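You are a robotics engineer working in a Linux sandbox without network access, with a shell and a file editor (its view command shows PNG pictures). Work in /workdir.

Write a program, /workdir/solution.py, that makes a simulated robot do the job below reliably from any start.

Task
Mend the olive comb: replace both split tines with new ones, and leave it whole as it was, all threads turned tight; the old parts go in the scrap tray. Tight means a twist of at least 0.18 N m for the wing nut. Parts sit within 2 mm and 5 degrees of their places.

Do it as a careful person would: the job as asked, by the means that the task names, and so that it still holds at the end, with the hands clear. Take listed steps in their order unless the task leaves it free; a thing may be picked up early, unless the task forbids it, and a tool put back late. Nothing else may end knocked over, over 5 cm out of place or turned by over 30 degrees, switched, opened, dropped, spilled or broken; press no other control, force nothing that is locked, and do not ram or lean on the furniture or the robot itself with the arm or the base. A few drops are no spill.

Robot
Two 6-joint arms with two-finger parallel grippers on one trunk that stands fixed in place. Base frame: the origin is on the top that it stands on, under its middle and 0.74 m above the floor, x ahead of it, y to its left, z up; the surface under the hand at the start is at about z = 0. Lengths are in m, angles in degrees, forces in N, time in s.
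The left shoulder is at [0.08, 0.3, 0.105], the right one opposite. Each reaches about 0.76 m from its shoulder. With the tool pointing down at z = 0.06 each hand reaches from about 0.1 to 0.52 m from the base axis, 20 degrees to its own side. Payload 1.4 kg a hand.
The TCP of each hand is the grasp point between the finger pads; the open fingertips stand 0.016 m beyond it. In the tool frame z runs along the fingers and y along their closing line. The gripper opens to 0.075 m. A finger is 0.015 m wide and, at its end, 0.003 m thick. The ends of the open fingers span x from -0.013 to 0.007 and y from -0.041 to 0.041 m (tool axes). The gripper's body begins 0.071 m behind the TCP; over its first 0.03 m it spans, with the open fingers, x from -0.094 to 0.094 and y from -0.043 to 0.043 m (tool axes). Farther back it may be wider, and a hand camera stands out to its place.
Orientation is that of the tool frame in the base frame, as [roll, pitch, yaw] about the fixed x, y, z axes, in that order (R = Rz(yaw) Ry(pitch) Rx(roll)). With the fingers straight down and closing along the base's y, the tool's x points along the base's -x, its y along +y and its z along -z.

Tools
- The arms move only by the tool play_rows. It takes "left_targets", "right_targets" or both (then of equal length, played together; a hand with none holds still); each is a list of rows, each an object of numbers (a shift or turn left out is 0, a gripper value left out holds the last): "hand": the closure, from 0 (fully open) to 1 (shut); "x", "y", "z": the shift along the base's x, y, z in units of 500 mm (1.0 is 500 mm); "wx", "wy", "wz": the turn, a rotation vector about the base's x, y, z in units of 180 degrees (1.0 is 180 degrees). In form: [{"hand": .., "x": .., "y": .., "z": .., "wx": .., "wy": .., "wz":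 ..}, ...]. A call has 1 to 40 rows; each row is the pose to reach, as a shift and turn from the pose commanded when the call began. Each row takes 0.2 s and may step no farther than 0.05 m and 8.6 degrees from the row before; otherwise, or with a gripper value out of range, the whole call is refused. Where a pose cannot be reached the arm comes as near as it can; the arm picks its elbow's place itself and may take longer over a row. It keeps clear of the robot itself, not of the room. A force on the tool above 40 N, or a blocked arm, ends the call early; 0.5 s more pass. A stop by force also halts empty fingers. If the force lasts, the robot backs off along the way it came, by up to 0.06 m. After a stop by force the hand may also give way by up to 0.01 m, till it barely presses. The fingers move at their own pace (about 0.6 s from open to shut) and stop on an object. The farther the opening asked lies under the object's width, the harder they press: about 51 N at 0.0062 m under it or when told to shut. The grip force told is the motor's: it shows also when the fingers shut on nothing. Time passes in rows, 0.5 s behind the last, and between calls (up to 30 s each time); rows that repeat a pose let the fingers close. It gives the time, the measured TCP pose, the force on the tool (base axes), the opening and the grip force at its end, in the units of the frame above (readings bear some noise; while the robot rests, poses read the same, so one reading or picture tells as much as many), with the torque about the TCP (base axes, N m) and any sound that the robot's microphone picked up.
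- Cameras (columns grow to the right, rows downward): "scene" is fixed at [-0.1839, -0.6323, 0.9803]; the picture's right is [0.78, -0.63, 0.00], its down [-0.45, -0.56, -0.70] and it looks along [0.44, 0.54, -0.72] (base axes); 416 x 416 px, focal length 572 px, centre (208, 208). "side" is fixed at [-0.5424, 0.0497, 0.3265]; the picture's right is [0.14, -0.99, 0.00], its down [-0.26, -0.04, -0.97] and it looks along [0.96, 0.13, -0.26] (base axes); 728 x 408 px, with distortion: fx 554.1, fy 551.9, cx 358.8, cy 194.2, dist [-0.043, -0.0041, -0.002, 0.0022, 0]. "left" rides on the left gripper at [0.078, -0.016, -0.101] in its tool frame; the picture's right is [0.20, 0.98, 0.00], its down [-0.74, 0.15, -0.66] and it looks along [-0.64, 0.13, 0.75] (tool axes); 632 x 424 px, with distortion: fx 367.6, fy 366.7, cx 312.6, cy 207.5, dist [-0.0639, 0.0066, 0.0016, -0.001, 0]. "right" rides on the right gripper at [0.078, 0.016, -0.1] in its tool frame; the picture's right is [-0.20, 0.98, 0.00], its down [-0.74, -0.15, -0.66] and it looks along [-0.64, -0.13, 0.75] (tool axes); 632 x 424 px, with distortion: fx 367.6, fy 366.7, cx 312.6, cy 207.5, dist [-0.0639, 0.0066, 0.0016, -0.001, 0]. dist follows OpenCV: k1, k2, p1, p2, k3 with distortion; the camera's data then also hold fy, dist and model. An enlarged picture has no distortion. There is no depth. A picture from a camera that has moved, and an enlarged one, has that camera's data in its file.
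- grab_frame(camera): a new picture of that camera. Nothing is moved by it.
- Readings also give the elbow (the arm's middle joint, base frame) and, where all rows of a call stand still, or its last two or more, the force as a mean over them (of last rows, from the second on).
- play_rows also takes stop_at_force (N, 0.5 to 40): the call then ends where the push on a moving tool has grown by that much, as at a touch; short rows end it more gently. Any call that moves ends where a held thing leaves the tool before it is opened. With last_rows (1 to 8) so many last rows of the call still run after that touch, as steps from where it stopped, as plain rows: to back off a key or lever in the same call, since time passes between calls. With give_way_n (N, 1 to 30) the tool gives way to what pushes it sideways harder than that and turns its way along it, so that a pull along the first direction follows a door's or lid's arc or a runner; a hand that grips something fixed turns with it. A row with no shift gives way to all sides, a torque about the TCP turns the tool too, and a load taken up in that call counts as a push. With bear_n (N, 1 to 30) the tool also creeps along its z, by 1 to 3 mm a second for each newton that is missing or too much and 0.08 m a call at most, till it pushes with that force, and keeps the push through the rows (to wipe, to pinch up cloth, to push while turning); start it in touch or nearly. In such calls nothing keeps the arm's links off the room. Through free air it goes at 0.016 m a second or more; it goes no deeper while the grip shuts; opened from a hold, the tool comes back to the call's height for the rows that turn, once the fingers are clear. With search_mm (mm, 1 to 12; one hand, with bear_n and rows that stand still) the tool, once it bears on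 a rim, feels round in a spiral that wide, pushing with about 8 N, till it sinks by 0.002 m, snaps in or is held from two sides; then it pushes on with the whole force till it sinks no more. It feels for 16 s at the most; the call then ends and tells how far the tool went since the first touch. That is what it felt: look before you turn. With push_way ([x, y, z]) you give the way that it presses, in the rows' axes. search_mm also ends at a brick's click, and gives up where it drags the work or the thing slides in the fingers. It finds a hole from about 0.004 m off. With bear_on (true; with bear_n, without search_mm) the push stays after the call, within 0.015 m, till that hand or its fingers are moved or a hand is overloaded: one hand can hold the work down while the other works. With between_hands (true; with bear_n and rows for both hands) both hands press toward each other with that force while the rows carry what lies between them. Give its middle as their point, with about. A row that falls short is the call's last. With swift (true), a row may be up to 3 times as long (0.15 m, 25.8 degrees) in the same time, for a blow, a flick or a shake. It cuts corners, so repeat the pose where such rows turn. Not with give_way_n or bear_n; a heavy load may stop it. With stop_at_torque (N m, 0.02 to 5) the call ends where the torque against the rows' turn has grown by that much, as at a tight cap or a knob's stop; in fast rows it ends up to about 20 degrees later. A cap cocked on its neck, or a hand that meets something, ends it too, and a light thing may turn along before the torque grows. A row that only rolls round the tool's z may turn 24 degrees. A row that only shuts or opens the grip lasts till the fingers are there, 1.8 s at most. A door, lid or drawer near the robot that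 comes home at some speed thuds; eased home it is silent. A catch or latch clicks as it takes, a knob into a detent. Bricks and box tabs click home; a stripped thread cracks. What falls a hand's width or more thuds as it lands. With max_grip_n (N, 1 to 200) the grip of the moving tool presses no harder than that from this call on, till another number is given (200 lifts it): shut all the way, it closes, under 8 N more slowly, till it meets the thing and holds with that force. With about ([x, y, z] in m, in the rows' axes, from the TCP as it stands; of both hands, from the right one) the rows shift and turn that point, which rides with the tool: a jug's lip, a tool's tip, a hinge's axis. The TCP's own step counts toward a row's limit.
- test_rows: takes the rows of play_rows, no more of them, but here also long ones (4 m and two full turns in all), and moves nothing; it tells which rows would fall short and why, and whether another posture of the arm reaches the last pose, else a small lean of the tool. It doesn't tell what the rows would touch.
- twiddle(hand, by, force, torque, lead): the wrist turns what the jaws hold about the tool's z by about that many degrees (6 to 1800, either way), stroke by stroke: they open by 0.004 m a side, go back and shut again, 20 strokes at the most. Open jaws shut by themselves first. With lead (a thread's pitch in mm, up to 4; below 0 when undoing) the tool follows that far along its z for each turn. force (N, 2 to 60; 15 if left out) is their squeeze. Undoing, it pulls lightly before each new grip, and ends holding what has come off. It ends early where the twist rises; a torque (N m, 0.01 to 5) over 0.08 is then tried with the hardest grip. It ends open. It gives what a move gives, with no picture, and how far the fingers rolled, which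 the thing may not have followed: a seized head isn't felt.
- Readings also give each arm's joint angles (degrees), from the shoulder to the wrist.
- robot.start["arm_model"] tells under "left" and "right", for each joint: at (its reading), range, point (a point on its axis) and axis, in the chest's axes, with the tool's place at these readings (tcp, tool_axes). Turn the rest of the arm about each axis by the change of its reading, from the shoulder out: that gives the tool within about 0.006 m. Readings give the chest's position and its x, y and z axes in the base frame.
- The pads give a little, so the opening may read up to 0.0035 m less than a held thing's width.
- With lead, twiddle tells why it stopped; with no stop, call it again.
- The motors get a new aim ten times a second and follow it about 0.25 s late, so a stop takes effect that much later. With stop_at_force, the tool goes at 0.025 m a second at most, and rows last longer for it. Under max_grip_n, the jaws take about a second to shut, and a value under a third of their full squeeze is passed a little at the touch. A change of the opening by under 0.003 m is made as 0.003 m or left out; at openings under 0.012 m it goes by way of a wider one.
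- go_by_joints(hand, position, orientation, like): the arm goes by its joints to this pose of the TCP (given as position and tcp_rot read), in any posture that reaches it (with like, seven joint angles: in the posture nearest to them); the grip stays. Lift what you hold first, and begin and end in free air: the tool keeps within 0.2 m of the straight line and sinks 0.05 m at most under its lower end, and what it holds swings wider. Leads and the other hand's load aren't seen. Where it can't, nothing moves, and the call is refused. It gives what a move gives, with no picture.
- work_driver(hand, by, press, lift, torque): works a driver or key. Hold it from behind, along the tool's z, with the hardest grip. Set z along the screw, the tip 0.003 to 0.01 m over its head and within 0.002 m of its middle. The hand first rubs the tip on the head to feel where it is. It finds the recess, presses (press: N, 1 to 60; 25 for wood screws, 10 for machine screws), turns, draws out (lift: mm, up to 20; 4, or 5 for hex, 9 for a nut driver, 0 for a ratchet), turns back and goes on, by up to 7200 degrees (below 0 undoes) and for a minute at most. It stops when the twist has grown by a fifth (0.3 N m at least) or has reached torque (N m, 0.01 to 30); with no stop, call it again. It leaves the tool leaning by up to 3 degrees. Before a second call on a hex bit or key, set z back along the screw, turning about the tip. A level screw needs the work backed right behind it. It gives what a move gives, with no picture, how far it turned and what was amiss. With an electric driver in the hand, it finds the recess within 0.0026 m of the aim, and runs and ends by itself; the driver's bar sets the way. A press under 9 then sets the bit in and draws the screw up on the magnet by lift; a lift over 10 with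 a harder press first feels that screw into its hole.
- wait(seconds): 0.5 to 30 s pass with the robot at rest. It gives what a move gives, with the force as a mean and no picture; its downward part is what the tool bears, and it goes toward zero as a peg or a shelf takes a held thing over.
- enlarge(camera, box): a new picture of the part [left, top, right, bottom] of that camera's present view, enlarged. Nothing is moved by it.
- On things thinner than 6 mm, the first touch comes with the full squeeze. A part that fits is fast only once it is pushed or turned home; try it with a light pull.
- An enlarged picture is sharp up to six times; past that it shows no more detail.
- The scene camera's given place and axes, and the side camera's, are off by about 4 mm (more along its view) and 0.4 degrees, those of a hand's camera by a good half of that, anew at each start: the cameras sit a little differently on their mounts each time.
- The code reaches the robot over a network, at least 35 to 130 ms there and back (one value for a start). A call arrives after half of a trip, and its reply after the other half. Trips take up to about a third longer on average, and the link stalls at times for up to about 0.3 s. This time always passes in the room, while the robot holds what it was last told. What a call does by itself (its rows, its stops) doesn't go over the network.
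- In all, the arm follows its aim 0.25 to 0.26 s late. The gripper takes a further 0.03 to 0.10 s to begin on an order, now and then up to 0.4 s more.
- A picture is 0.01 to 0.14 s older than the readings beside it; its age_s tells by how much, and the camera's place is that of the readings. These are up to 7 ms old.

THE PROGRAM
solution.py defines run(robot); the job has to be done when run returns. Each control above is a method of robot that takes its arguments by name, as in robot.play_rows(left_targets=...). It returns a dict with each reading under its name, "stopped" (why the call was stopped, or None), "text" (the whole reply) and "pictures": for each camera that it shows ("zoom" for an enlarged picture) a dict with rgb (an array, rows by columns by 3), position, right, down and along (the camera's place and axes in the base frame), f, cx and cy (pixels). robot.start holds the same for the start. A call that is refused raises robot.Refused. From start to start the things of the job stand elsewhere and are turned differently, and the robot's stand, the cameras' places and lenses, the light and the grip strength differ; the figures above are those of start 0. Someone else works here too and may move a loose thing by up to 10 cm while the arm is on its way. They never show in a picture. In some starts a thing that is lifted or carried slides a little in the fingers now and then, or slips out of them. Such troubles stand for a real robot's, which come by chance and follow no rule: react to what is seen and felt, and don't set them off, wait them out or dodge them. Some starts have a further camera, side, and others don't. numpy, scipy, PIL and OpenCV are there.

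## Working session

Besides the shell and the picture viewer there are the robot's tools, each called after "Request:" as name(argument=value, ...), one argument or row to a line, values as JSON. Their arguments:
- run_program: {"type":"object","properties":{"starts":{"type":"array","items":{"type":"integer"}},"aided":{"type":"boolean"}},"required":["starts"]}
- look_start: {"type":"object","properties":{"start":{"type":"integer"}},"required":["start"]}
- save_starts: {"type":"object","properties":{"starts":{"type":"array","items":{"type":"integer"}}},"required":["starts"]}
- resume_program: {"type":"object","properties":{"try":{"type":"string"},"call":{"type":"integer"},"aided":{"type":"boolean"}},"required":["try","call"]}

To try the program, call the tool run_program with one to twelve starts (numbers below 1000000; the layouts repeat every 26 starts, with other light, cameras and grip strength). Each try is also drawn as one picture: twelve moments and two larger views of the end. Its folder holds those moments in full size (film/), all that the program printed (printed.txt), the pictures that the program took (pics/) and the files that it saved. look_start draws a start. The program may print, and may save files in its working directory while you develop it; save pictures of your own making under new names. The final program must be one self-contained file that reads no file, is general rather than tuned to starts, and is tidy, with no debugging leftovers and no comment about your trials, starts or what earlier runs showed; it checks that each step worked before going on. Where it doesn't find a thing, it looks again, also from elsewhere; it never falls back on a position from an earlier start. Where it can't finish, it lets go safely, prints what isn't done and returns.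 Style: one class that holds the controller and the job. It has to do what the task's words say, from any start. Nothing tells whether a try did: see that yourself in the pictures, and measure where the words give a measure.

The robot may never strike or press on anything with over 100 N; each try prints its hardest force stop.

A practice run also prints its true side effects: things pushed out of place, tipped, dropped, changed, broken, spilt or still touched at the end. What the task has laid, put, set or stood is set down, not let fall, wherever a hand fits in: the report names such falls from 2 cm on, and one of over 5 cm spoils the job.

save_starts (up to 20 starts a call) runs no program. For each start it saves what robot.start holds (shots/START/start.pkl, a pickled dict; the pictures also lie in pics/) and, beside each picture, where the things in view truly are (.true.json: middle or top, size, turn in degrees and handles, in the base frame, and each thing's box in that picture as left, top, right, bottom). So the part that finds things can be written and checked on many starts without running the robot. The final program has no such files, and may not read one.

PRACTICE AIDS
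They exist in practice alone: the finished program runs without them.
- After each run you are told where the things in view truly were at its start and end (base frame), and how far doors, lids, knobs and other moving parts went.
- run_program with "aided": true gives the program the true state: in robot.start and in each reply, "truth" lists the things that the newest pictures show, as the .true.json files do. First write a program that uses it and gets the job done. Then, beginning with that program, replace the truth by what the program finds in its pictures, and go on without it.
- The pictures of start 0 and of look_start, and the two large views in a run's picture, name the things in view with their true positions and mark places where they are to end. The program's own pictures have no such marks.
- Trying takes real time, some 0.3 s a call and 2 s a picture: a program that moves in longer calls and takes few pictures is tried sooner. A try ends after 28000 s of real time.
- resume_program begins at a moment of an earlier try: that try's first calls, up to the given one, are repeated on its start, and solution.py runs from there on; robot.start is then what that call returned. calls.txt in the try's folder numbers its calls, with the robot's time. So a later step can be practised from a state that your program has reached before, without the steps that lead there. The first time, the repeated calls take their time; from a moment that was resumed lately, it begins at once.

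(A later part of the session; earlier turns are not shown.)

```bash
cd /workdir && cmp solution.py final_057.py && cat src/e_sight.py
```

```text
    # ---- seeing

    def look(self, camera, middle=None, radius=0):
        """A view from a camera, enlarged on the ball of this radius round any middle given."""
        lens, arm = self.lenses[camera], self.arms.get(camera)
        size = np.array(lens["rgb"].shape[1::-1])
        centre = half = size / 2
        if middle is not None:
            pose = self.pose(camera) @ arm.mount if arm else camera_pose(lens)
            seen = apply(inv(pose), middle)
            scale = lens["f"] / max(seen[2], 30)
            half = half * np.clip(radius * scale / half[1], 1 / 6, 1)
            centre = np.clip(seen[:2] * scale + [lens["cx"], lens["cy"]], half, size - half)
        box = np.rint(np.r_[centre - half, centre + half]).astype(int).tolist()
        picture = self.robot.enlarge(camera=camera, box=box)["pictures"]["zoom"]
        view = make_view(picture, camera_pose(picture), self.whites.get(camera))
        view.camera, view.cover, self.whites[camera] = camera, [], view.white
        if arm:
            view.pose = self.pose(camera) @ arm.mount
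            view.cover = [(hand_cover(self.opening(camera)), inv(arm.mount))]
        hide(view, np.vstack([POLE] + [self.arm_spheres(hand) for hand in SIDES if hand != camera]))
        self.keep(view)  # DEV
        return view

    def look_at(self, camera, name, pose=None):
        points = np.vstack([self.corners(part) for part in self.family(name)])
        if pose is not None:
            points = apply(pose @ inv(self.pose(name)), points)
        middle = (points.min(0) + points.max(0)) / 2
        return self.look(camera, middle, 1.1 * norm(points - middle, axis=1).max() + 12)

    def surroundings(self, view, name, hollow=("tray",)):
        """The parts that a view may show beside a thing and what it carries."""
        others = self.known() + self.children(view.camera)
        return [(self.shape(other).solids, inv(view.pose) @ self.pose(other)) for other in others
                if other not in (*self.family(name), *hollow)] + view.cover

    def match(self, view, name, prior, cov, coarse=False):
        """Fit a thing with all that it carries to a view; the pose found is in the base frame."""
        origin, parts = inv(self.pose(name)), [name] if name == "tray" else self.family(name)
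        model = [(self.shape(part).solids, origin @ self.pose(part)) for part in parts]
        sight, prior = (view, model, self.surroundings(view, name)), inv(view.pose) @ prior
        start = search(sight, prior, cov, self.rng) if coarse else None
        found = fit([sight], prior, cov, start, (20, 10, 5, 3))
        self.note("match", view.camera, name, "q %.2f n %d" % (found.quality, found.count), to_vector(inv(prior) @ found.pose).round(1), coarse)  # DEV
        found.seen, found.pose = found.pose, view.pose @ found.pose
        found.good = found.quality > 0.48 and found.count >= 25
        return found

    def match_standing(self, view, name, prior, shift, turn, coarse=False):
        """Fit a thing that rests on the table, within about shift and turn of the prior."""
        height, lean = (2, 4) if self.things[name].hold else (0.5, 0.3)
        cov = spread((shift, shift, height), (lean, lean, turn), inv(self.things[name].rest))
        if view.camera in SIDES:
            errors = (1.5, 0.6) if self.arms[view.camera].calibrated else (6, 2.5)
            cov = cov + spread(*errors, inv(prior) @ self.pose(view.camera))
        return self.match(view, name, prior, cov, coarse)

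    def spot(self, view, name):
        """Search a whole view for a thing that rests on the table."""
        thing, matches = self.things[name], []
        before, thing.place = thing.place, thing.rest
        points = np.vstack([moved(self.pose(part), self.shape(part).probes)
                            for part in self.family(name)])
        thing.place = None

        def allowed(places):
            x, y, yaw = places.T
            good = (x > -80) & (np.hypot(x, y) < 1000)
            if name == "leaflet":
                return good & (y * np.cos(yaw * RAD) > (x + 100) * np.sin(yaw * RAD))
            if name == "bar" and before is not None:  # its ends look alike; it keeps its way round
                good &= np.cos((yaw - yaw_of(before)) * RAD) > 0
            return good & (self.gaps(np.c_[x, y, 0 * x + 10][:, None], np.zeros(1)) > 0)

        least = points[:, 4].clip(0).sum() * {"leaflet": 0.35, "tray": 0.5}.get(name, 0.2)
        for merit, place in locate(view, points, allowed, self.rng, 3):
            self.note("spot", view.camera, name, "%.2f" % (merit / points[:, 4].clip(0).sum()), place.round())  # DEV
            if merit > least:
                least = max(least, 0.75 * merit)
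                thing.place = planar(*place) @ thing.rest
                close = view if view.camera in SIDES else self.look_at(view.camera, name)
                matches.append(self.match_standing(close, name, thing.place, 6, 4))
        thing.place = before
        enough = 0 if thing.kind in ("nut", "tine", "split") else 80
        return [found for found in matches if found.good and found.count > enough]

    def search_table(self, names):
        """Look for things all over the table, swinging the arms about; gives those not found."""
        missing = list(names)
        for swing in (None, 50, 15, -25, 80, -55):
            for hand in SIDES if swing is not None else ():
                self.park(hand, swing)
            for camera in sorted(self.lenses, key=lambda camera: camera in SIDES):
                view = self.look(camera)
                for name in list(missing):
                    matches = self.spot(view, name)
                    if matches:
                        self.things[name].place = best_of(matches).pose
                        self.things[name].place = self.level(name)
                        missing.remove(name)
                if not missing:
                    return []
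        return missing

    def find(self, *names):
        missing = self.search_table(names)
        if missing:
            raise RuntimeError(f"cannot find the {' or the '.join(missing)}")

    def see(self, hand, name, clearly=False):
        """Correct a resting thing's place by the hand's camera; gives the view if it shows."""
        prior = self.level(name)
        view = self.look_at(hand, name)
        found = self.match_standing(view, name, prior, 4, 3)
        if found.count < 50:
            return None
        if found.quality < 0.64:
            found = best_of([found, self.match_standing(view, name, prior, 15, 12, True)])
        if clearly and found.quality < (0.68 if name == "block" else 0.58):
            return None
        if found.quality < 0.58:
            found = best_of([found] + self.spot(self.look(hand), name))
        if not found.good:
            self.lose(name)
        if name in ("comb", "bar") and "bar" not in self.children(hand):
            found = self.along_row(view, name, found)
        self.things[name].place = found.pose
        return view

    def along_row(self, view, name, found):
        """The match, or a better one by whole steps along a row of like tines or holes."""
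        best, step = found, TINE_PLACES[1] - TINE_PLACES[0]
        for way in (-step, step):
            for prior in found.pose @ move(way * np.arange(1, 6)):
                rival = self.match_standing(view, name, prior, 4, 3)
                if rival.quality < 0.7 * found.quality:
                    break
                if rival.count > 0.6 * found.count and rival.quality > best.quality + 0.025:
                    self.note("ALIAS", name)  # DEV
                    best = rival
        return best

    def lose(self, name):
        self.lost[name] = self.pose(name)
        raise RuntimeError(f"the {name} is not where it was")

    def see_held(self, hand):
        """Measure how the part held sits in the fingers; tells whether it could be made out."""
        name, = self.children(hand)
        view, pose = self.look_at(hand, name), self.pose(name)
        nip, is_nut = inv(self.things[name].place) @ NIP, self.things[name].kind == "nut"
        cov = spread((1.5, 0.5, 1.5), (1.5, 2, 6 if is_nut else 1), nip)
        found = self.match(view, name, pose, cov)
        if found.quality < 0.62:
            turned = pose @ spin("z", [-24, -12, 12, 24]) if is_nut else ()
            slipped = cov + spread((5, 0, 5), (0, 10, 0), nip)
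            found = best_of([found, self.match(view, name, pose, slipped, True)]
                            + [self.match(view, name, prior, cov) for prior in turned])
        if found.good:
            self.attach(name, hand, found.pose)
        return found.good

    def nut_on_stud(self, view, name):
        """Measure the direction of a nut's wings and its height; tells whether it is there."""
        pose, cov = self.pose(name), spread((0.3, 0.3, 1), (0.3, 0.3, 10))
        found = self.match(view, name, pose, cov)
        if found.quality < 0.6:
            found = best_of([self.match(view, name, pose @ spin("z", yaw), cov)
                             for yaw in range(0, 180, 20)])
        if found.good:
            old, new = self.things[name].place, inv(self.pose("comb")) @ found.pose
            height = np.clip(0.7 * old[2, 3] + 0.3 * new[2, 3], NUT_SEAT - 1, STUD_TOP)
            self.things[name].place = move(old[0, 3], 0, height) @ spin("z", yaw_of(new))
            self.note("height %.2f seen %.2f" % (old[2, 3], new[2, 3]))  # DEV
        return found.good

    def sits(self, hand, name):
        """Whether a part is seen in its place on the comb or the block."""
        self.see(hand, self.root(name))
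        pose, cov = self.pose(name), spread((0.5, 0.5, 3), (1.5, 1.5, 0.5))
        found = self.match(self.look_at(hand, name), name, pose, cov)
        return found.good and is_near(pose, found.pose, 2.5, 5)

    def track(self, hand, points, name):
        """The match of a part that lies anyhow on which the views of some points agree best."""
        views = list(self.views_of(hand, points))
        thing, solids, matches = self.things[name], self.shape(name).solids, []
        material = solids[0].material
        layers = [colour_layer(view, self.surroundings(view, name, ()), material, self.rng)
                  for view in views]
        middle = move(*np.mean([solid.middle for solid in solids], 0))
        poses = trace(layers, solids, RESTS[thing.kind][0], True, self.rng)
        for rest in RESTS[thing.kind]:
            poses += trace(layers, solids, rest, False, self.rng)
        for thing.place in poses:
            found, fits = Record(pose=thing.place, cov=spread(3, 10, middle)), []
            for view in views * 2:
                found = self.match(view, name, found.pose, found.cov + spread(1.5, 2, middle))
                fits.append((found.quality, found.count))
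            qualities, counts = np.array(fits[len(views):]).T
            found.quality, found.count = qualities @ counts / max(counts.sum(), 1), counts.sum()
            found.good = found.quality > 0.48 and (counts >= 20).sum() > 1
            matches.append(found)
        thing.place = None
        self.note("track", name, "q %.2f" % best_of(matches).quality, best_of(matches).count, to_vector(best_of(matches).pose).round())  # DEV
        return best_of(matches)

    def views_of(self, hand, points):
        """Yield three views of some points, each from another side."""
        postures, middle = [], points.mean(0)
        for _ in range(3):
            self.travel(hand, self.viewpoint(hand, points, WIDEST, postures), WIDEST)
            postures.append(self.joints(hand))
            yield self.look(hand, middle, 1.1 * norm(points - middle, axis=1).max() + 30)

    def in_tray(self, hand, name):
        """Whether the tray shows this split tine as well as any that came before."""
        others, tray = len(set(self.children("tray")) - {name}), self.pose("tray")
        floor = apply(tray, np.stack(grid([-55, -18, 18, 55], [-70, -23, 23, 70], [10]), -1))
        tines_in_tray = lambda *a: (lambda v: self.note("COUNT", others, v) or v)(globals()["tines_in_tray"](*a))  # DEV
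        return any(tines_in_tray(view, tray) > others for view in self.views_of(hand, floor))

    def is_seated(self, hand, name, near):
        """Whether a lost part is in a seat that it had, or was to have, near this point."""
        thing = self.things[name]
        for thing.parent, thing.place in thing.seats.items():
            away = norm(self.pose(name)[:2, 3] - near)
            if thing.parent == "tray":
                if away < 150 and self.in_tray(hand, name):
                    return True
            elif thing.parent and away < 40:
                view = self.inspect(hand, thing.parent)
                if thing.kind == "nut" and self.nut_on_stud(view, name) or self.sits(hand, name):
                    return True
        return False

    def seek(self, hand, name):
        """Whether a lost part is found: in its seat, near where it was, or anywhere else."""
        thing, near = self.things[name], self.lost[name][:2, 3]
        if self.is_seated(hand, name, near):
            return True
        for size in (90, 160, 0, 240):
            thing.parent, thing.place, thing.rest = None, None, HANDLING[thing.kind].rest
            least = 0.52 if name in NUTS else 0.6
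            if size:
                area = np.c_[border(size, size)[::3] + near, np.full(10, 20)]
                rough = self.track(hand, area, name)
                thing.place = rough.pose if rough.quality > 0.4 else None
                if rough.quality > 0.7 and rough.count > 150:
                    least -= 0.04  # it shows plainly from afar; close by there may be glare
            else:
                self.search_table([name])
            if thing.place is not None:
                found = self.track(hand, self.landmarks(name), name)
                if found.good and found.count > 150 and found.quality > least:
                    thing.place = found.pose
                    lowest = self.corners(name)[:, 2].min()
                    self.put(name, None, move(z=-lowest * (lowest < 9)) @ found.pose)
                    return True
        return False

    def weigh_tines(self, view):
        """Add to each tine in the comb how orange its visible points look."""
        parts = [(self.shape(part).solids, inv(view.pose) @ self.pose(part))
                 for part in self.family("comb")] + view.cover
        orange, shank = colour_maps(view, 1.5)[ORANGE], np.linspace((0, 0, 35), (0, 0, 80), 12)
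        for name in self.children("comb"):
            if self.things[name].kind == "tine":
                seen = apply(inv(view.pose) @ self.pose(name), shank)
                pixels = project(view, seen)
                reach, _, _ = cast(parts, rays_of(view, pixels))
                shown = ((np.abs(reach - norm(seen, axis=1)) < 12) & (pixels > 0).all(1)
                         & (pixels < view.size - 1).all(1))
                self.orange.setdefault(name, []).extend(sample_at(orange, pixels[None])[0][shown])

    def outlooks(self, hand, middle, best):
        """Tool poses in reach with the camera facing a point, their postures and their ranges."""
        for steepest, widest in ((75, 22), (110, 32)):  # near its foot the arm has to look back
            heading, slope, away, roll, above, aside = self.rng.uniform(
                [0, 20, best - 30, -45, 0, -widest], [360, steepest, best + 320, 45, 22, widest],
                (25000, 6)).T
            cameras = move(*middle) @ spin("z", heading) @ spin("x", -90 - slope) @ move(z=-away)
            cameras = cameras @ spin("z", roll) @ spin("x", -above) @ spin("y", aside)
            poses = cameras @ inv(self.arms[hand].mount)
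            joints = self.posture(hand, poses)
            before_pole = SIDES[hand] * joints[:, 0] > -90
            good = (self.room(hand, joints) > 2) & (poses[:, 2, 3] > 120) & before_pole
            if good.sum() > 100:
                break
        return poses[good], joints[good], away[good]

    def viewpoint(self, hand, points, opening, avoid=()):
        """A free tool pose whose camera sees the points, in a posture unlike those to avoid."""
        mount, lens = self.arms[hand].mount, self.lenses[hand]
        best = np.clip(0.7 * norm(np.ptp(points, axis=0)), 220, 380)
        poses, joints, away = self.outlooks(hand, points.mean(0), best)
        seen = apply(inv(poses @ mount), points).reshape(-1, 3)
        cover = [(hand_cover(opening), inv(mount))]
        cover += [(self.shape(name).solids, inv(mount) @ self.things[name].place)
                  for name in self.children(hand)]
        covered = cast(cover, seen / norm(seen, axis=1)[:, None])[1] > 0
        outside = (np.abs(seen[:, :2]) * lens["f"] > seen[:, 2:] * [290, 185]).any(1)
        costs = (25 * (covered | outside).reshape(-1, len(points)).mean(1) + cramp(joints) / 3
                 + joint_distance(joints, self.joints(hand)) / 100 + np.abs(away - best) / 35)
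        if len(avoid):
            unlike = norm((joints[:, None] - avoid) * [1, 1, 1, 1, 1.5, 0.6], axis=2).min(1)
            costs = costs - np.minimum(unlike, 70) / 8
        index, _ = self.choose(hand, poses, costs, 0, WIDEST, need=22)
        if index is None:
            raise RuntimeError(f"the {hand} camera cannot be brought to look")
        return poses[index]

    def landmarks(self, name):
        """A few points spread over a thing and what it carries."""
        points = np.vstack([self.corners(part) for part in self.family(name)])
        chosen = [points[0]]
        while len(chosen) < 12:
            chosen.append(points[norm(points[:, None] - chosen, axis=2).min(1).argmax()])
        return np.array(chosen)

    def inspect(self, hand, name):
        """Go and look at a resting thing."""
        self.travel(hand, self.viewpoint(hand, self.landmarks(name), self.opening(hand)))
        return self.see(hand, name) or self.lose(name)

    def peek(self, hand, name):
        """Look at a resting thing that is hidden from here, from a little aside if that does."""
        poses = self.pose(hand) @ move(y=SIDES[hand] * np.array([-50, 50]))
        index, _ = self.choose(hand, poses, np.array([0, 3]), 0, self.opening(hand), need=4)
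        if index is not None:
            self.travel(hand, poses[index])
        return index is not None and self.see(hand, name, clearly=True) or self.inspect(hand, name)

    def calibrate(self, hand):
        """Find how the camera sits on the hand, and the joints' offsets, from views of the comb."""
        arm, fingers, views = self.arms[hand], [], []
        given = inv(arm.given_mount), spread((2.3, 2.3, 4.5), 0.25, arm.given_mount)
        for opening in (75, 45, 20, 60, 30) * 3:
            postures = [view.joints for view in views]
            viewpoint = self.viewpoint(hand, self.landmarks("comb"), opening, postures)
            self.travel(hand, viewpoint, opening)
            if len(fingers) < 4:
                close = self.look(hand, apply(self.pose(hand), [-5, 0, 5]), 42)
                fingers.append((close, [(finger_solids(self.opening(hand)), EYE)], ()))
                seat = fit(fingers, *given, reaches=(40, 25, 15, 8, 5, 3))
                self.note("fingers q %.2f" % seat.quality, to_vector(seat.pose @ arm.given_mount).round(2))  # DEV
                arm.mount = inv(seat.pose)
            view = self.look(hand)
            found = self.match_standing(view, "comb", self.level("comb"), 6, 3, True)
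            if not views or found.quality < 0.62:
                found = best_of([found] + self.spot(view, "comb"))
            if not found.good:
                self.find("comb")
                continue
            found = self.match(view, "comb", found.pose, spread(10, 5))
            found.joints, self.things["comb"].place = self.joints(hand) - arm.offsets, found.pose
            self.weigh_tines(view)
            views.append(found)
            while not self.solve_offsets(hand, views, seat) and len(views) > 1:
                del views[0]
            if len(views) == 5:
                arm.calibrated = True
                return
        raise RuntimeError(f"cannot calibrate the {hand} arm")

    def solve_offsets(self, hand, views, seat):
        """Fit the offsets and the camera's seat to the views; tells whether they agree."""
        arm, anchor = self.arms[hand], flatten(self.pose("comb"))
        joints = np.array([view.joints for view in views])
        seen = np.array([view.seen for view in views])
        play = [spread(0.7, 0.25, inv(view.seen) @ seat.pose) for view in views]
        weights = inv(np.linalg.cholesky([view.cov + cov for view, cov in zip(views, play)]))
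        usual = np.array([0.5, 0.6, 0.7, 2.5, 1.5, 2.7, 1.5, 100, 100, 100])

        def unpack(x):
            base = true_base(hand, x[:6]) + [0, 0, x[6]]
            return x[:6], base, anchor @ planar(*x[7:10]), inv(seat.pose @ from_vector(x[10:]))

        def misses(x):
            offsets, base, comb, mount = unpack(x)
            errors = to_vector(inv(forward(base, joints + offsets) @ mount @ seen) @ comb)
            return np.r_[(weights @ errors[..., None]).ravel(), x[:10] / usual,
                         np.linalg.solve(np.linalg.cholesky(seat.cov), x[10:])]

        solved = least_squares(misses, np.zeros(16), loss="soft_l1", f_scale=2)
        self.note("offsets", len(views), solved.x[:7].round(2), "cost %.1f" % solved.cost, np.abs(solved.fun).max().round(1))  # DEV
        arm.offsets, arm.base, self.things["comb"].place, arm.mount = unpack(solved.x)
        return np.abs(solved.fun).max() < 7
```

```bash
cd /workdir && cat src/f_job.py
```

```text
    # ---- carrying

    def table_outline(self):
        """The part of the table that is sure to be there: what lies between the things on it."""
        marks = [self.corners(name)[:, :2] for name in ("comb", "block", "tray")]
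        marks += [apply(self.pose("leaflet"), [(-210, -97, 0), (210, -97, 0)])[:, :2],
                  apply(self.home @ inv(self.level("comb")), self.corners("comb"))[:, :2],
                  [(0, 0), (60, 300), (60, -300)]]
        return Delaunay(np.vstack(marks))

    def table_spots(self, name, rests=None):
        """Poses and costs for laying a part on a free bit of table, near the comb."""
        table, comb = self.table_outline(), self.pose("comb")[:2, 3]
        rests = self.handling(name).rest @ HALF_TURNS if rests is None else rests
        x, y, yaw = np.random.default_rng(0).uniform([80, -400, 0], [520, 400, 360], (3000, 3)).T
        poses = planar(x, y + self.home[1, 3], yaw)[:, None] @ rests
        rim = self.shape(name).spheres
        rim = rim[::len(rim) // 40 + 1]
        points = apply(poses[:, 0], rim[:, :3])
        inside = np.all([table.find_simplex(points[..., :2] + shift) >= 0
                         for shift in ((20, 0), (-20, 0), (0, 20), (0, -20))], (0, 2))
        gaps = self.gaps(points, rim[:, 3] + 30, [name]) + 30
        good = inside & (gaps > 25)
        costs = norm(poses[:, 0, :2, 3] - comb, axis=1) / 150 + (60 - gaps) / 8
        worse = (lean_of(rests) - lean_of(rests[0])) ** 2 / 200 + abs(rests - rests[0])[:, 2, 3] / 2
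        costs = costs[:, None] + worse
        return poses[good].reshape(-1, 4, 4), costs[good].ravel()

    def tray_spots(self):
        """Poses and costs for a tine that lies in the tray, or slants with its peg on the floor."""
        x, y, yaw, slant, roll = self.rng.uniform([-35, -50, 0, 0, 0], [35, 50, 360, 60, 360],
                                                  (150000, 5)).T
        poses = planar(x, y, yaw) @ spin("y", 90 - slant) @ move(z=-40) @ spin("z", roll)
        spheres = np.array([(0, 0, 3, 4), (0, 0, 16, 8.5), (0, 0, 90, 2.5)])
        points = apply(poses, spheres[:, :3])
        poses[:, 2, 3] += TRAY_FLOOR + 2 - (points[..., 2] - spheres[:, 3]).min(1)
        fallen = points[:, 0] + 85 * spin("z", yaw)[:, :3, 0]
        spare = ([54, 69] - np.abs(np.hstack([points, fallen[:, None]])[..., :2])).min((1, 2))
        good = (spare > 3) & (np.abs(poses[:, 2, 1]) < 0.55)
        costs = (slant / 20) ** 2 + 15 / (np.abs(spare) + 1) + 4 * np.abs(poses[:, 2, 1])
        poses, costs = flatten(self.pose("tray")) @ poses[good], costs[good]
        kept = np.zeros(len(poses), bool)
        for hand in SIDES:
            for grip in HANDLING["split"].grips:
                kept[np.flatnonzero(self.reach(hand, poses @ grip) > 3)[:900]] = True
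        return poses[kept], costs[kept]

    def comb_spots(self, name, x, z):
        """Poses and costs for a part in its place; a tine is best seen from beside the row."""
        turns = self.handling(name).turns
        costs = np.clip(5 - 8 * np.abs(turns[:, 1, 0]), 0, 5) * (self.things[name].kind == "tine")
        return flatten(self.pose("comb")) @ move(x, 0, z) @ turns, costs

    def lift_for(self, name, base, grip):
        """How far above its place on base a part is brought or taken away."""
        if base in (None, "tray"):
            return self.handling(name).lift
        over_tine = TINE_LENGTH + 17 - (grip @ NIP)[2, 3]
        return {"bar": 84, "nut": NUT_LIFT}.get(self.things[name].kind, over_tine)

    def plan_carry(self, name, base=None, spots=None, hands=SIDES, grips=None, margin=0):
        """The hand and grip with which a part can be both taken and put on one of the spots."""
        thing, handling, best = self.things[name], self.handling(name), Record(cost=np.inf)
        terms = handling.opening, np.mean(handling.widths), [name], 1.5, margin + 1
        starts = self.level(name) @ handling.turns
        for hand in hands:
            for rank, grip in enumerate(grips or handling.grips):
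                cost = 0.3 * min(rank, 10) + 5 * (not self.arms[hand].calibrated)
                takes = starts @ grip
                askew = 30 * takes[:, 2, 1] ** 2
                lifts = [self.lift_for(name, parent, grip) for parent in (thing.parent, base)]
                index, more = self.choose(hand, takes, askew, lifts[0], *terms)
                if cost + more < best.cost:
                    cost += more
                    if spots:
                        cost += self.choose(hand, spots[0] @ grip, spots[1], lifts[1], *terms)[1]
                    if cost < best.cost:
                        best = Record(cost=cost, hand=hand, turn=handling.turns[index], grip=grip)
                        best.rank = rank  # DEV
        return best if np.isfinite(best.cost) else None

    def approach(self, hand, base, place, lift, opening=None):
        """Bring the tool, or the part that it holds, over its place on base, by sight."""
        mark = base and self.root(base)
        for turn in range(5):
            target = self.tool_for(hand, self.pose(base) @ place)
            above = move(z=lift) @ target
            if self.reach(hand, np.array([target, above])).min() < -0.5:
                break
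            if turn and is_near(self.pose(hand), above, 12, 4):
                self.settle(hand, above, 4)
                return target
            self.travel(hand, above, opening)
            if self.children(hand):
                self.see_held(hand)
            if mark and not self.see(hand, mark, clearly=mark in ("tray", "block")):
                self.peek(hand, mark)
                mark = None
        raise RuntimeError(f"the {hand} hand cannot get into place")

    def grips(self, hand, name):
        """Shut the fingers; tells whether they stop at the width of this part."""
        self.grip(hand, 0)
        least, most = self.handling(name).widths
        self.note("closed on", name, self.opening(hand))  # DEV
        return least < self.opening(hand) < most

    def close_on(self, hand, name):
        if not self.grips(hand, name):
            raise RuntimeError(f"the fingers do not hold the {name}")

    def take(self, name, plan):
        thing, hand, opening = self.things[name], plan.hand, self.handling(name).opening
        place, lift = plan.turn @ plan.grip, self.lift_for(name, thing.parent, plan.grip)
        self.note("pick", name, hand, "cost %.1f rank %d" % (plan.cost, plan.rank))  # DEV
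        target = self.approach(hand, name, place, lift, opening)
        fallen = thing.hold or thing.parent is None and thing.kind in ("tine", "split")
        if fallen:  # it is taken with the fingertips down on the table
            target = move(z=-np.clip(lowest_point(hand, self.level(name) @ place), 0, 4)) @ target
        self.slide(hand, target)
        self.settle(hand, target, 1)
        self.close_on(hand, name)
        self.attach(name, hand, self.pose(name) @ plan.turn)
        self.slide(hand, move(z=lift) @ target, 14)
        self.close_on(hand, name)
        if fallen:
            self.see_held(hand)

    def pick(self, name, base, spots, hands=SIDES, grips=None):
        """Take a part so that it can go on one of spots(); gives the hand that holds it."""
        thing = self.things[name]

        def planner(margin):
            return self.plan_carry(name, base, spots(), hands, grips, margin)

        if thing.parent not in SIDES:
            movable = thing.hold or base and (thing.parent is None or base == "tray")
            plan = self.arrange(planner, name if movable else None)
            if not plan:
                raise RuntimeError(f"no way to carry the {name}")
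            self.take(name, plan)
        return thing.parent

    def relay(self, name, planner):
        """Lay a part on the table where planner(margin) has a plan; tells whether there is room."""
        thing, handling = self.things[name], self.handling(name)
        before = thing.parent, thing.place, thing.rest
        poses, costs = self.table_spots(name, handling.rest[None])
        grips = [grip for grip in handling.grips if self.plan_carry(name, grips=[grip])]
        for pose in poses[np.argsort(costs)[:120]] if grips else ():
            turned = pose @ handling.turns
            spots = turned, 30 * turned[:, 2, 1] ** 2
            plan = self.plan_carry(name, None, spots, grips=grips)
            self.put(name, None, pose)
            onward, (thing.parent, thing.place, thing.rest) = plan and planner(3), before
            if onward:
                self.note("relay", name)  # DEV
                self.take_up(plan.hand)
                self.take(name, plan)
                self.lay_down(plan.hand, None, spots)
                return True
        return False

    def bring(self, hand, base, spots):
        """Bring the part held over the best of the spots; gives that spot's place on base."""
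        name, = self.children(hand)
        thing, grip = self.things[name], inv(self.things[name].place)
        lift, poses = self.lift_for(name, base, grip), spots[0] @ grip
        # A part that sits deep in the fingers is let go when their tips are on the table.
        poses = move(z=np.clip(-2 - lowest_point(hand, poses), 0, 10)) @ poses
        index, _ = self.choose(hand, poses, spots[1], lift, self.handling(name).opening,
                               self.opening(hand), need=0.3, margin=-1)
        if index is None:
            raise RuntimeError(f"no way to put the {name} in place")
        self.note("put", name, "lean %.0f" % lean_of(spots[0][index]), "cost %.1f" % spots[1][index])  # DEV
        place = thing.seats[base] = inv(self.level(base) if base else EYE) @ spots[0][index]
        self.approach(hand, base, place, lift)
        self.close_on(hand, name)
        return place

    def tool_for(self, hand, pose):
        """The tool's pose with the part that it holds, or else itself, at pose."""
        for name in self.children(hand):
            return pose @ inv(self.things[name].place)
        return pose

    def release(self, hand, base, place):
        name, = self.children(hand)
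        lift = self.lift_for(name, base, inv(self.things[name].place))
        way = self.posture(hand, line(self.pose(hand), move(z=lift) @ self.pose(hand)))
        self.play(hand, self.joints(hand)[None])
        self.grip(hand, self.handling(name).opening)
        self.put(name, base, place)
        self.play(hand, way)

    def lay_down(self, hand, base, spots):
        place = self.bring(hand, base, spots)
        target = self.tool_for(hand, self.pose(base) @ place)
        self.slide(hand, move(z=-min(2.5, lowest_point(hand, target) + 4)) @ target, 12)
        self.release(hand, base, place)

    def set_down(self, hand, name):
        """Lay the part held on the table, as nearly the right way up as the hand can."""
        poses = self.pose(hand) @ spin("y", np.arange(-75, 76, 15)) @ self.things[name].place
        heights = apply(poses @ inv(self.pose(name)), self.corners(name))[..., 2].min(1)
        rests = [*self.handling(name).rest @ HALF_TURNS]
        rests += [inv(flatten(pose)) @ pose for pose in move(z=-heights) @ poses]
        self.lay_down(hand, None, self.table_spots(name, np.array(rests)))
        if not self.lies_rightly(name):
            self.lost[name] = self.pose(name)

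    def hover(self, hand, place, tolerance, trim=0.0):
        """Bring the part held to rest at a place over the comb, true to the picture.

        It comes from above each time, so that the joints' play is taken up for the way on down.
        Gives the trim of the joints' commands that makes up for their friction there.
        """
        name, = self.children(hand)
        ends = np.outer([-60, 60], [name == "bar", 0, 0])
        for turn in range(10):
            target = self.tool_for(hand, self.pose("comb") @ place)
            poses = move(z=np.array([8, 5, 2.5, 0.8, 0])) @ target
            way = self.posture(hand, np.vstack([line(self.pose(hand), poses[0], 12), poses]))
            self.play(hand, way, trim=trim)
            if self.pose(hand)[2, 3] > target[2, 3] + 8:
                raise RuntimeError(f"the {name} is held up on its way down")
            trim = (trim + 0.6 * (way[-1] - self.joints(hand))).clip(-0.7, 0.7)
            if turn % 3 == 0:
                self.see_held(hand)
            if not self.see(hand, "comb") and name != "bar":  # the bar may well hide the comb
                self.lose("comb")
            miss = apply(inv(self.pose("comb")) @ self.pose(name), ends) - apply(place, ends)
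            self.note("hover", miss.round(1).ravel()[:6 if name == "bar" else 3])  # DEV
            if norm(miss * [1, 1, 0.15], axis=1).max() < tolerance * (1 + turn / 10):
                break
        return trim + 0.4 * (way[-1] - self.joints(hand))

    def sinks(self, hand, height, trim):
        """Go straight down to a height; gives how far above it the hand stays."""
        goal = move(z=height - self.pose(hand)[2, 3]) @ self.pose(hand)
        self.slide(hand, goal, 4, trim)
        self.note("sinks", difference(self.pose(hand), goal).round(1), self.state[hand + "_ft_force"])  # DEV
        return self.pose(hand)[2, 3] - height

    def plug_in(self, hand, place):
        """Lower the peg of the tine held into its hole; tells whether it went home."""
        name, = self.children(hand)
        bias = np.zeros(3)
        for attempt in range(6):
            aside = bias + np.r_[self.rng.normal(0, 0.3 * max(attempt - 1, 0), 2), PEG + 4.5]
            trim = self.hover(hand, move(*aside) @ place, 0.5)
            home = self.tool_for(hand, self.pose("comb") @ move(*bias) @ place)[2, 3]
            if self.sinks(hand, home + 6.5, trim) < 3 and self.sinks(hand, home - 3, trim) < 6:
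                return True
            # A peg that stands on the rim shows how far off its range from the camera was judged.
            self.see_held(hand)
            self.see(hand, "comb")
            foot, eye = ((inv(self.pose("comb")) @ pose)[:3, 3]
                         for pose in (self.pose(name), self.pose(hand) @ self.arms[hand].mount))
            above = foot[2] - place[2, 3] - PEG
            if abs(above) < 3.5:
                bias = (foot - eye) * above / (foot - eye)[2]
            self.note("bias", (foot - place[:3, 3]).round(1), bias.round(1))  # DEV
        return False

    def slip_on(self, hand, place):
        """Lower the bar over the tines, wiggling it while it stands on the studs; as plug_in."""
        trim = self.hover(hand, move(z=82) @ place, 1.5)
        trim = self.hover(hand, move(z=52) @ place, 1.2, trim)
        seat = self.pose("comb") @ place
        home, studs = self.tool_for(hand, seat)[2, 3], STUD_TOP - BAR_SEAT
        beats = np.arange(25) * np.pi / 12
        for _ in range(8):
            entered = self.sinks(hand, home + studs - 9, trim) < 4.5
            if entered and self.sinks(hand, home + 5, trim) < 6:
                self.sinks(hand, home - 3, trim)
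< truncated lines 278-475 >
...{name} does not go onto its stud")
            self.things[name].parent, self.things[name].place = "comb", place
            end = self.turn(hand, name, start, -184)
            if not self.comes_off(hand, name, end):
                return self.follow(hand, self.way_back(name, end, 180), NUT_OPENING)
            self.slide(hand, move(z=NUT_LIFT - 7) @ end)
        raise RuntimeError(f"the {name} does not take its thread")

    def do_up(self, name, tight):
        """Turn a nut down until it is tight, or else until it is just short of the bar."""
        nut, plan = self.things[name], None
        for _ in range(22):
            if not plan or not self.still_fits(name, plan):
                plan = self.prepare_strokes(name, nut.place[0, 3])
            firm = tight and nut.place[2, 3] < NUT_SEAT + 1.4
            start, angle = self.grip_nut(name, plan, -1, firm)
            free = (NUT_SEAT + 0.4 - nut.place[2, 3]) * 360 / PITCH
            if not tight and free > angle:
                return self.turn(plan.hand, name, start, min(free, -1), 0)
            if not firm:
                self.turn(plan.hand, name, start, angle, 180)
            elif self.tighten(plan.hand, name, start, angle):
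                return None
        raise RuntimeError(f"the {name} does not get tight")

    # ---- sliding the comb

    def slide_way(self, goal):
        """Poses through which the comb slides freely to goal, straight or round a bend, if any."""
        here, filling = self.level("comb"), self.shape("comb").spheres[::7]
        halfway = flatten(here + (goal - here) / 2)
        for x, y in ((0, 0), (20, 0), (0, 25), (0, -25), (45, 0)):
            bend = halfway @ move(x, y)
            way = np.vstack([[here], line(here, bend, 8, 3), line(bend, goal, 8, 3)])
            gaps = self.gaps(apply(way, filling[:, :3]), filling[:, 3], self.family("comb"))
            if gaps.min() > min(gaps[0] - 1, 8):
                return way
            if gaps[-1] == gaps.min():
                break
        return None

    def plan_slide(self, goal):
        """The way, the hand and the grip on the comb's head for sliding it to goal, if any."""
        way = self.slide_way(goal)
        x, yaw, tilt = grid([-113, 113], [0, 180], [0, 7, 14, 21, 30])
        grips, best = move(x) @ spin("z", yaw) @ grip_pose(16, tilt), Record(cost=np.inf)
        for hand in SIDES if way is not None else ():
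            poses = np.vstack([way[::3], move(z=[0, 55]) @ goal])
            joints = self.posture(hand, poses[:, None] @ grips)
            reached = self.room(hand, joints).min(0) > 2
            costs = np.where(reached, 0 if self.arms[hand].calibrated else 5, np.inf)
            for index in np.flatnonzero(reached):
                if self.clearance(hand, joints[:, index], 62, self.family("comb")).min() < 3:
                    costs[index] = np.inf
            index, cost = self.choose(hand, way[0] @ grips, costs, 55, 62)
            if cost < best.cost:
                best = Record(cost=cost, way=way, hand=hand, grip=grips[index])
        return best if np.isfinite(best.cost) else None

    def slide_comb(self, plan):
        hand = plan.hand
        self.note("slide comb by", np.r_[plan.way[-1][:2, 3] - plan.way[0][:2, 3], wrap(yaw_of(plan.way[-1]) - yaw_of(plan.way[0]))].round(), hand, plan.grip[0, 3].round(), lean_of(plan.grip).round())  # DEV
        self.take_up(hand)
        self.slide(hand, self.approach(hand, "comb", plan.grip, 55, 62))
        self.grip(hand, 0)
        if not 44 < self.opening(hand) < 51:
            raise RuntimeError("the fingers did not close rightly on the comb")
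        way = self.slide_way(plan.way[-1])
        if way is None:
            raise RuntimeError("the comb's way is not free")
        way = way @ inv(self.level("comb")) @ self.pose("comb")
        self.follow(hand, move(z=1) @ way @ plan.grip)
        self.things["comb"].place = way[-1]
        self.grip(hand, 62)
        self.slide(hand, move(z=55) @ self.pose(hand))
        self.see(hand, "comb")

    def shift_comb(self, about, sizes, planner=None):
        """Slide the comb to a place as little off about as can be; tells whether it did.

        Places are tried that lie so many mm off it; planner(margin) has to have a plan there.
        """
        comb, shifts = self.things["comb"], self.rng.normal(0, [1, 1, 0.4], (len(sizes), 3))
        shifts *= (sizes / norm(shifts * [1, 1, 2.5], axis=1))[:, None]
        before, table = comb.place, self.table_outline()
        for x, y, yaw in shifts if self.plan_slide(self.level("comb")) else ():
            goal = move(x, y) @ about @ spin("z", yaw)
            ends = apply(goal, [(-80, 0, 0), (80, 0, 0)])[:, :2]
            if (table.find_simplex(ends) >= 0).all() and self.slide_way(goal) is not None:
                comb.place = goal
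                suits, comb.place = not planner or planner(1.5), before
                plan = suits and self.plan_slide(goal)
                if plan:
                    self.slide_comb(plan)
                    return True
        return False

    def arrange(self, planner, part=None):
        """A plan from planner(margin) with its hand ready; the part or the comb may be moved."""
        for _ in range(6):
            plan = planner(0)
            if plan:
                exact = self.arms[plan.hand].calibrated
                self.take_up(plan.hand)
                if exact:
                    return plan
            elif not (part and self.relay(part, planner)
                      or self.shift_comb(self.level("comb"), np.geomspace(15, 180, 300), planner)):
                break
        return None

    def plan_work(self, margin):
        """The plan for the first nut, if both nuts can be turned and the bar can be lifted."""
        plans = [self.plan_strokes(name, x, 0.5 + margin) for name, x in zip(NUTS, STUD_PLACES)]
        takes, opening = self.level("bar") @ HANDLING["bar"].grips, HANDLING["bar"].opening
        costs = (self.choose(hand, takes, np.zeros(len(takes)), 90, opening, skip=["bar", *NUTS])[1]
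                 for hand in SIDES)
        return plans[0] if all(plans) and min(costs) < 8 else None

    # ---- the job

    def survey(self):
        self.find("leaflet", "comb", "block", "tray")
        self.home = self.level("comb")
        plans = [self.plan_strokes(name, x) for name, x in zip(NUTS, STUD_PLACES)]
        hands = [plan.hand for plan in plans if plan] + ["left" if self.home[1, 3] > 0 else "right"]
        self.take_up(hands[0])
        self.inspect(hands[0], "leaflet")
        self.leaflet_doubt = 8
        worst = sorted(self.orange, key=lambda name: np.mean(self.orange[name]))
        self.note("orange", [(name, len(v), round(float(np.mean(v)), 2)) for name, v in self.orange.items()])  # DEV
        self.split = {name: self.things[name].place[0, 3] for name in worst[:2]}
        for name in self.split:
            self.things[name].kind = "split"

    def lay_aside(self, name):
        thing = self.things[name]
        if thing.kind == "nut" and thing.parent == "comb":
            self.undo(name)
        if thing.parent is not None:
            hand = self.pick(name, None, lambda: self.table_spots(name))
            self.lay_down(hand, None, self.table_spots(name))

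    def scrap(self, name):
        if self.things[name].parent != "tray":
            spots = self.tray_spots()
            hand = self.pick(name, "tray", lambda: spots)
            self.lay_down(hand, "tray", spots)
            if not self.in_tray(hand, name):
                self.lose(name)

    def fit(self, name, x, z, lower):
        """Take a part to its place in the comb, and put it in with lower(hand, place)."""
        if self.things[name].parent != "comb":
            hand = self.pick(name, "comb", lambda: self.comb_spots(name, x, z))
            place = self.bring(hand, "comb", self.comb_spots(name, x, z))
            if not lower(hand, place):
                raise RuntimeError(f"the {name} does not go into its place")
            self.release(hand, "comb", place)
            if not self.sits(hand, name):
                self.lose(name)

    def fit_nut(self, name, x, tight):
        nut = self.things[name]
        if nut.parent == "comb" and nut.place[2, 3] > THREAD_END - 0.3:
            self.lay_aside(name)
        if nut.parent != "comb":
            self.start_thread(name, x)
        self.do_up(name, tight)

    def return_comb(self):
        near = is_near(self.home @ move(58), self.level("comb") @ move(58), 28, 17)
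        if not near and not self.shift_comb(self.home, np.linspace(0, 32, 150)):
            raise RuntimeError("no way to slide the comb back")

    def steps(self):
        """The job as its steps in order: what each is called, and the call that does it."""
        yield "find the parts", self.survey
        yield "set the comb within reach", self.arrange, self.plan_work
        for name in (*NUTS, "bar"):
            yield f"take off the {name}", self.lay_aside, name
        for name in self.split:
            yield f"scrap split {name}", self.scrap, name
        for name, x in zip(SPARES, self.split.values()):
            yield f"fit the {name}", self.fit, name, x, TINE_SEAT, self.plug_in
        yield "fit the bar", self.fit, "bar", 0, BAR_SEAT, self.slip_on
        # The bar rests on the tines' collars and would tip under one tight nut.
        yield f"run down the {NUTS[0]}", self.fit_nut, NUTS[0], STUD_PLACES[0], False
        for name, x in zip(NUTS[::-1], STUD_PLACES[::-1]):
            yield f"tighten the {name}", self.fit_nut, name, x, True
        yield "put the comb back in its place", self.return_comb

    def lies_rightly(self, name):
        """Whether a loose part lies the right way up on the table; its pose is then made true."""
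        kind, last = self.things[name].kind, self.lost.get(name, self.pose(name))
        alike = self.pose(name) @ FALLEN[kind][0].turns
        for pose in sorted(alike, key=lambda pose: -pose[:, 0] @ last[:, 0]):
            true = flatten(pose @ inv(HANDLING[kind].rest)) @ HANDLING[kind].rest
            if is_near(pose, true, 5, 11):
                self.put(name, None, true)
                return True
        return False

    def lies_free(self, name):
        spheres = moved(self.pose(name), self.shape(name).spheres)
        gap, = self.gaps(spheres[None, :, :3], spheres[:, 3], [name])
        return gap > 12 and self.plan_carry(name)

    def plan_rescue(self, name, margin=0):
        """Choose a way to hold a fallen part; gives the plan for taking it so, if there is one."""
        thing = self.things[name]
        for thing.hold in FALLEN[thing.kind]:
            plan = self.plan_carry(name, None, self.table_spots(name), margin=margin)
            if plan:
                return plan
        thing.hold = None
        return None

    def retrieve(self, hand, name):
        """Find a part that has gone astray, and see that it lies free and the right way up."""
        thing = self.things[name]
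        for _ in range(5):
            if thing.hold:
                self.lost[name], thing.hold = self.pose(name), None
            if not self.seek(hand, name):
                if thing.kind != "split":
                    raise RuntimeError(f"cannot find the {name}")
                print(f"Perhaps not scrapped: split {name} cannot be seen anywhere.")
                self.put(name, "tray", move(z=TRAY_FLOOR) @ LYING)
            if thing.parent:
                return
            rightly = self.lies_rightly(name)
            self.note("fallen", name, rightly, "z %.0f lean %.0f" % (self.pose(name)[2, 3], lean_of(self.pose(name))))  # DEV
            if rightly and (self.lies_free(name) or not self.plan_rescue(name)):
                return
            if not self.arrange(partial(self.plan_rescue, name)):
                raise RuntimeError(f"the {name} has fallen where it cannot be gripped")
            spots = partial(self.table_spots, name, thing.hold.goals)
            hand = self.pick(name, None, spots)
            self.lay_down(hand, None, spots())
        raise RuntimeError(f"the {name} cannot be laid the right way up")

    def free_hand(self, hand):
        """Raise a hand off the work, with its part only if it still holds that."""
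        for name in self.children(hand):
            if not self.grips(hand, name) and not self.see_held(hand):
                self.lost[name], thing = self.pose(name), self.things[name]
                thing.parent = thing.place = thing.hold = None
        if not self.children(hand):
            self.grip(hand, min(self.opening(hand) + 10, WIDEST))
        self.rise(hand)

    def recover(self, again):
        """Get the hands free after a mishap, and find what has gone astray."""
        working = [hand for hand in SIDES if not self.arms[hand].parked]
        for hand in working:
            self.free_hand(hand)
        for hand in SIDES:
            if again and hand not in working:
                self.park(hand, 80)
        for name in [name for name in self.lost if self.things[name].kind not in HANDLING]:
            self.find(name)
            del self.lost[name]
        for hand in working:
            for name in self.children(hand):
                if again or name in (*NUTS, "bar") or self.lost:
                    self.set_down(hand, name)
                if again:  # it may have been misjudged, so it is looked for afresh
                    self.lost[name] = self.pose(name)
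        for name in list(self.lost):
            hand = max(SIDES, key=lambda hand: (self.arms[hand].calibrated, hand in working))
            self.take_up(hand)
            self.retrieve(hand, name)
            del self.lost[name]

    def finish(self, hand):
        self.lost.clear()
        if not self.arms[hand].parked:
            self.free_hand(hand)
            for name in self.children(hand):
                self.set_down(hand, name)
            self.park(hand)

    def insist(self, step, *arguments):
        """Do a step, setting things right and trying again when it goes wrong."""
        for attempt in range(9):
            self.variety = attempt // 2
            try:
                if attempt:
                    self.recover(again=attempt % 3 == 0)
                step(*arguments)
                return True
            except (RuntimeError, ValueError, self.robot.Refused) as trouble:
                print(f"Trouble: {trouble}")
                self.trouble()  # DEV
        return False

    def mend(self):
        for title, *call in self.steps():
            if self.checkpoint(title):  # DEV
                continue  # DEV
            if not self.insist(*call):
                print(f"Not done: {title}, and all that follows.")
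                break
        else:
            print("The comb is mended.")
        for hand in SIDES:
            self.insist(self.finish, hand)


def run(robot):
    CombMender(robot).mend()
```

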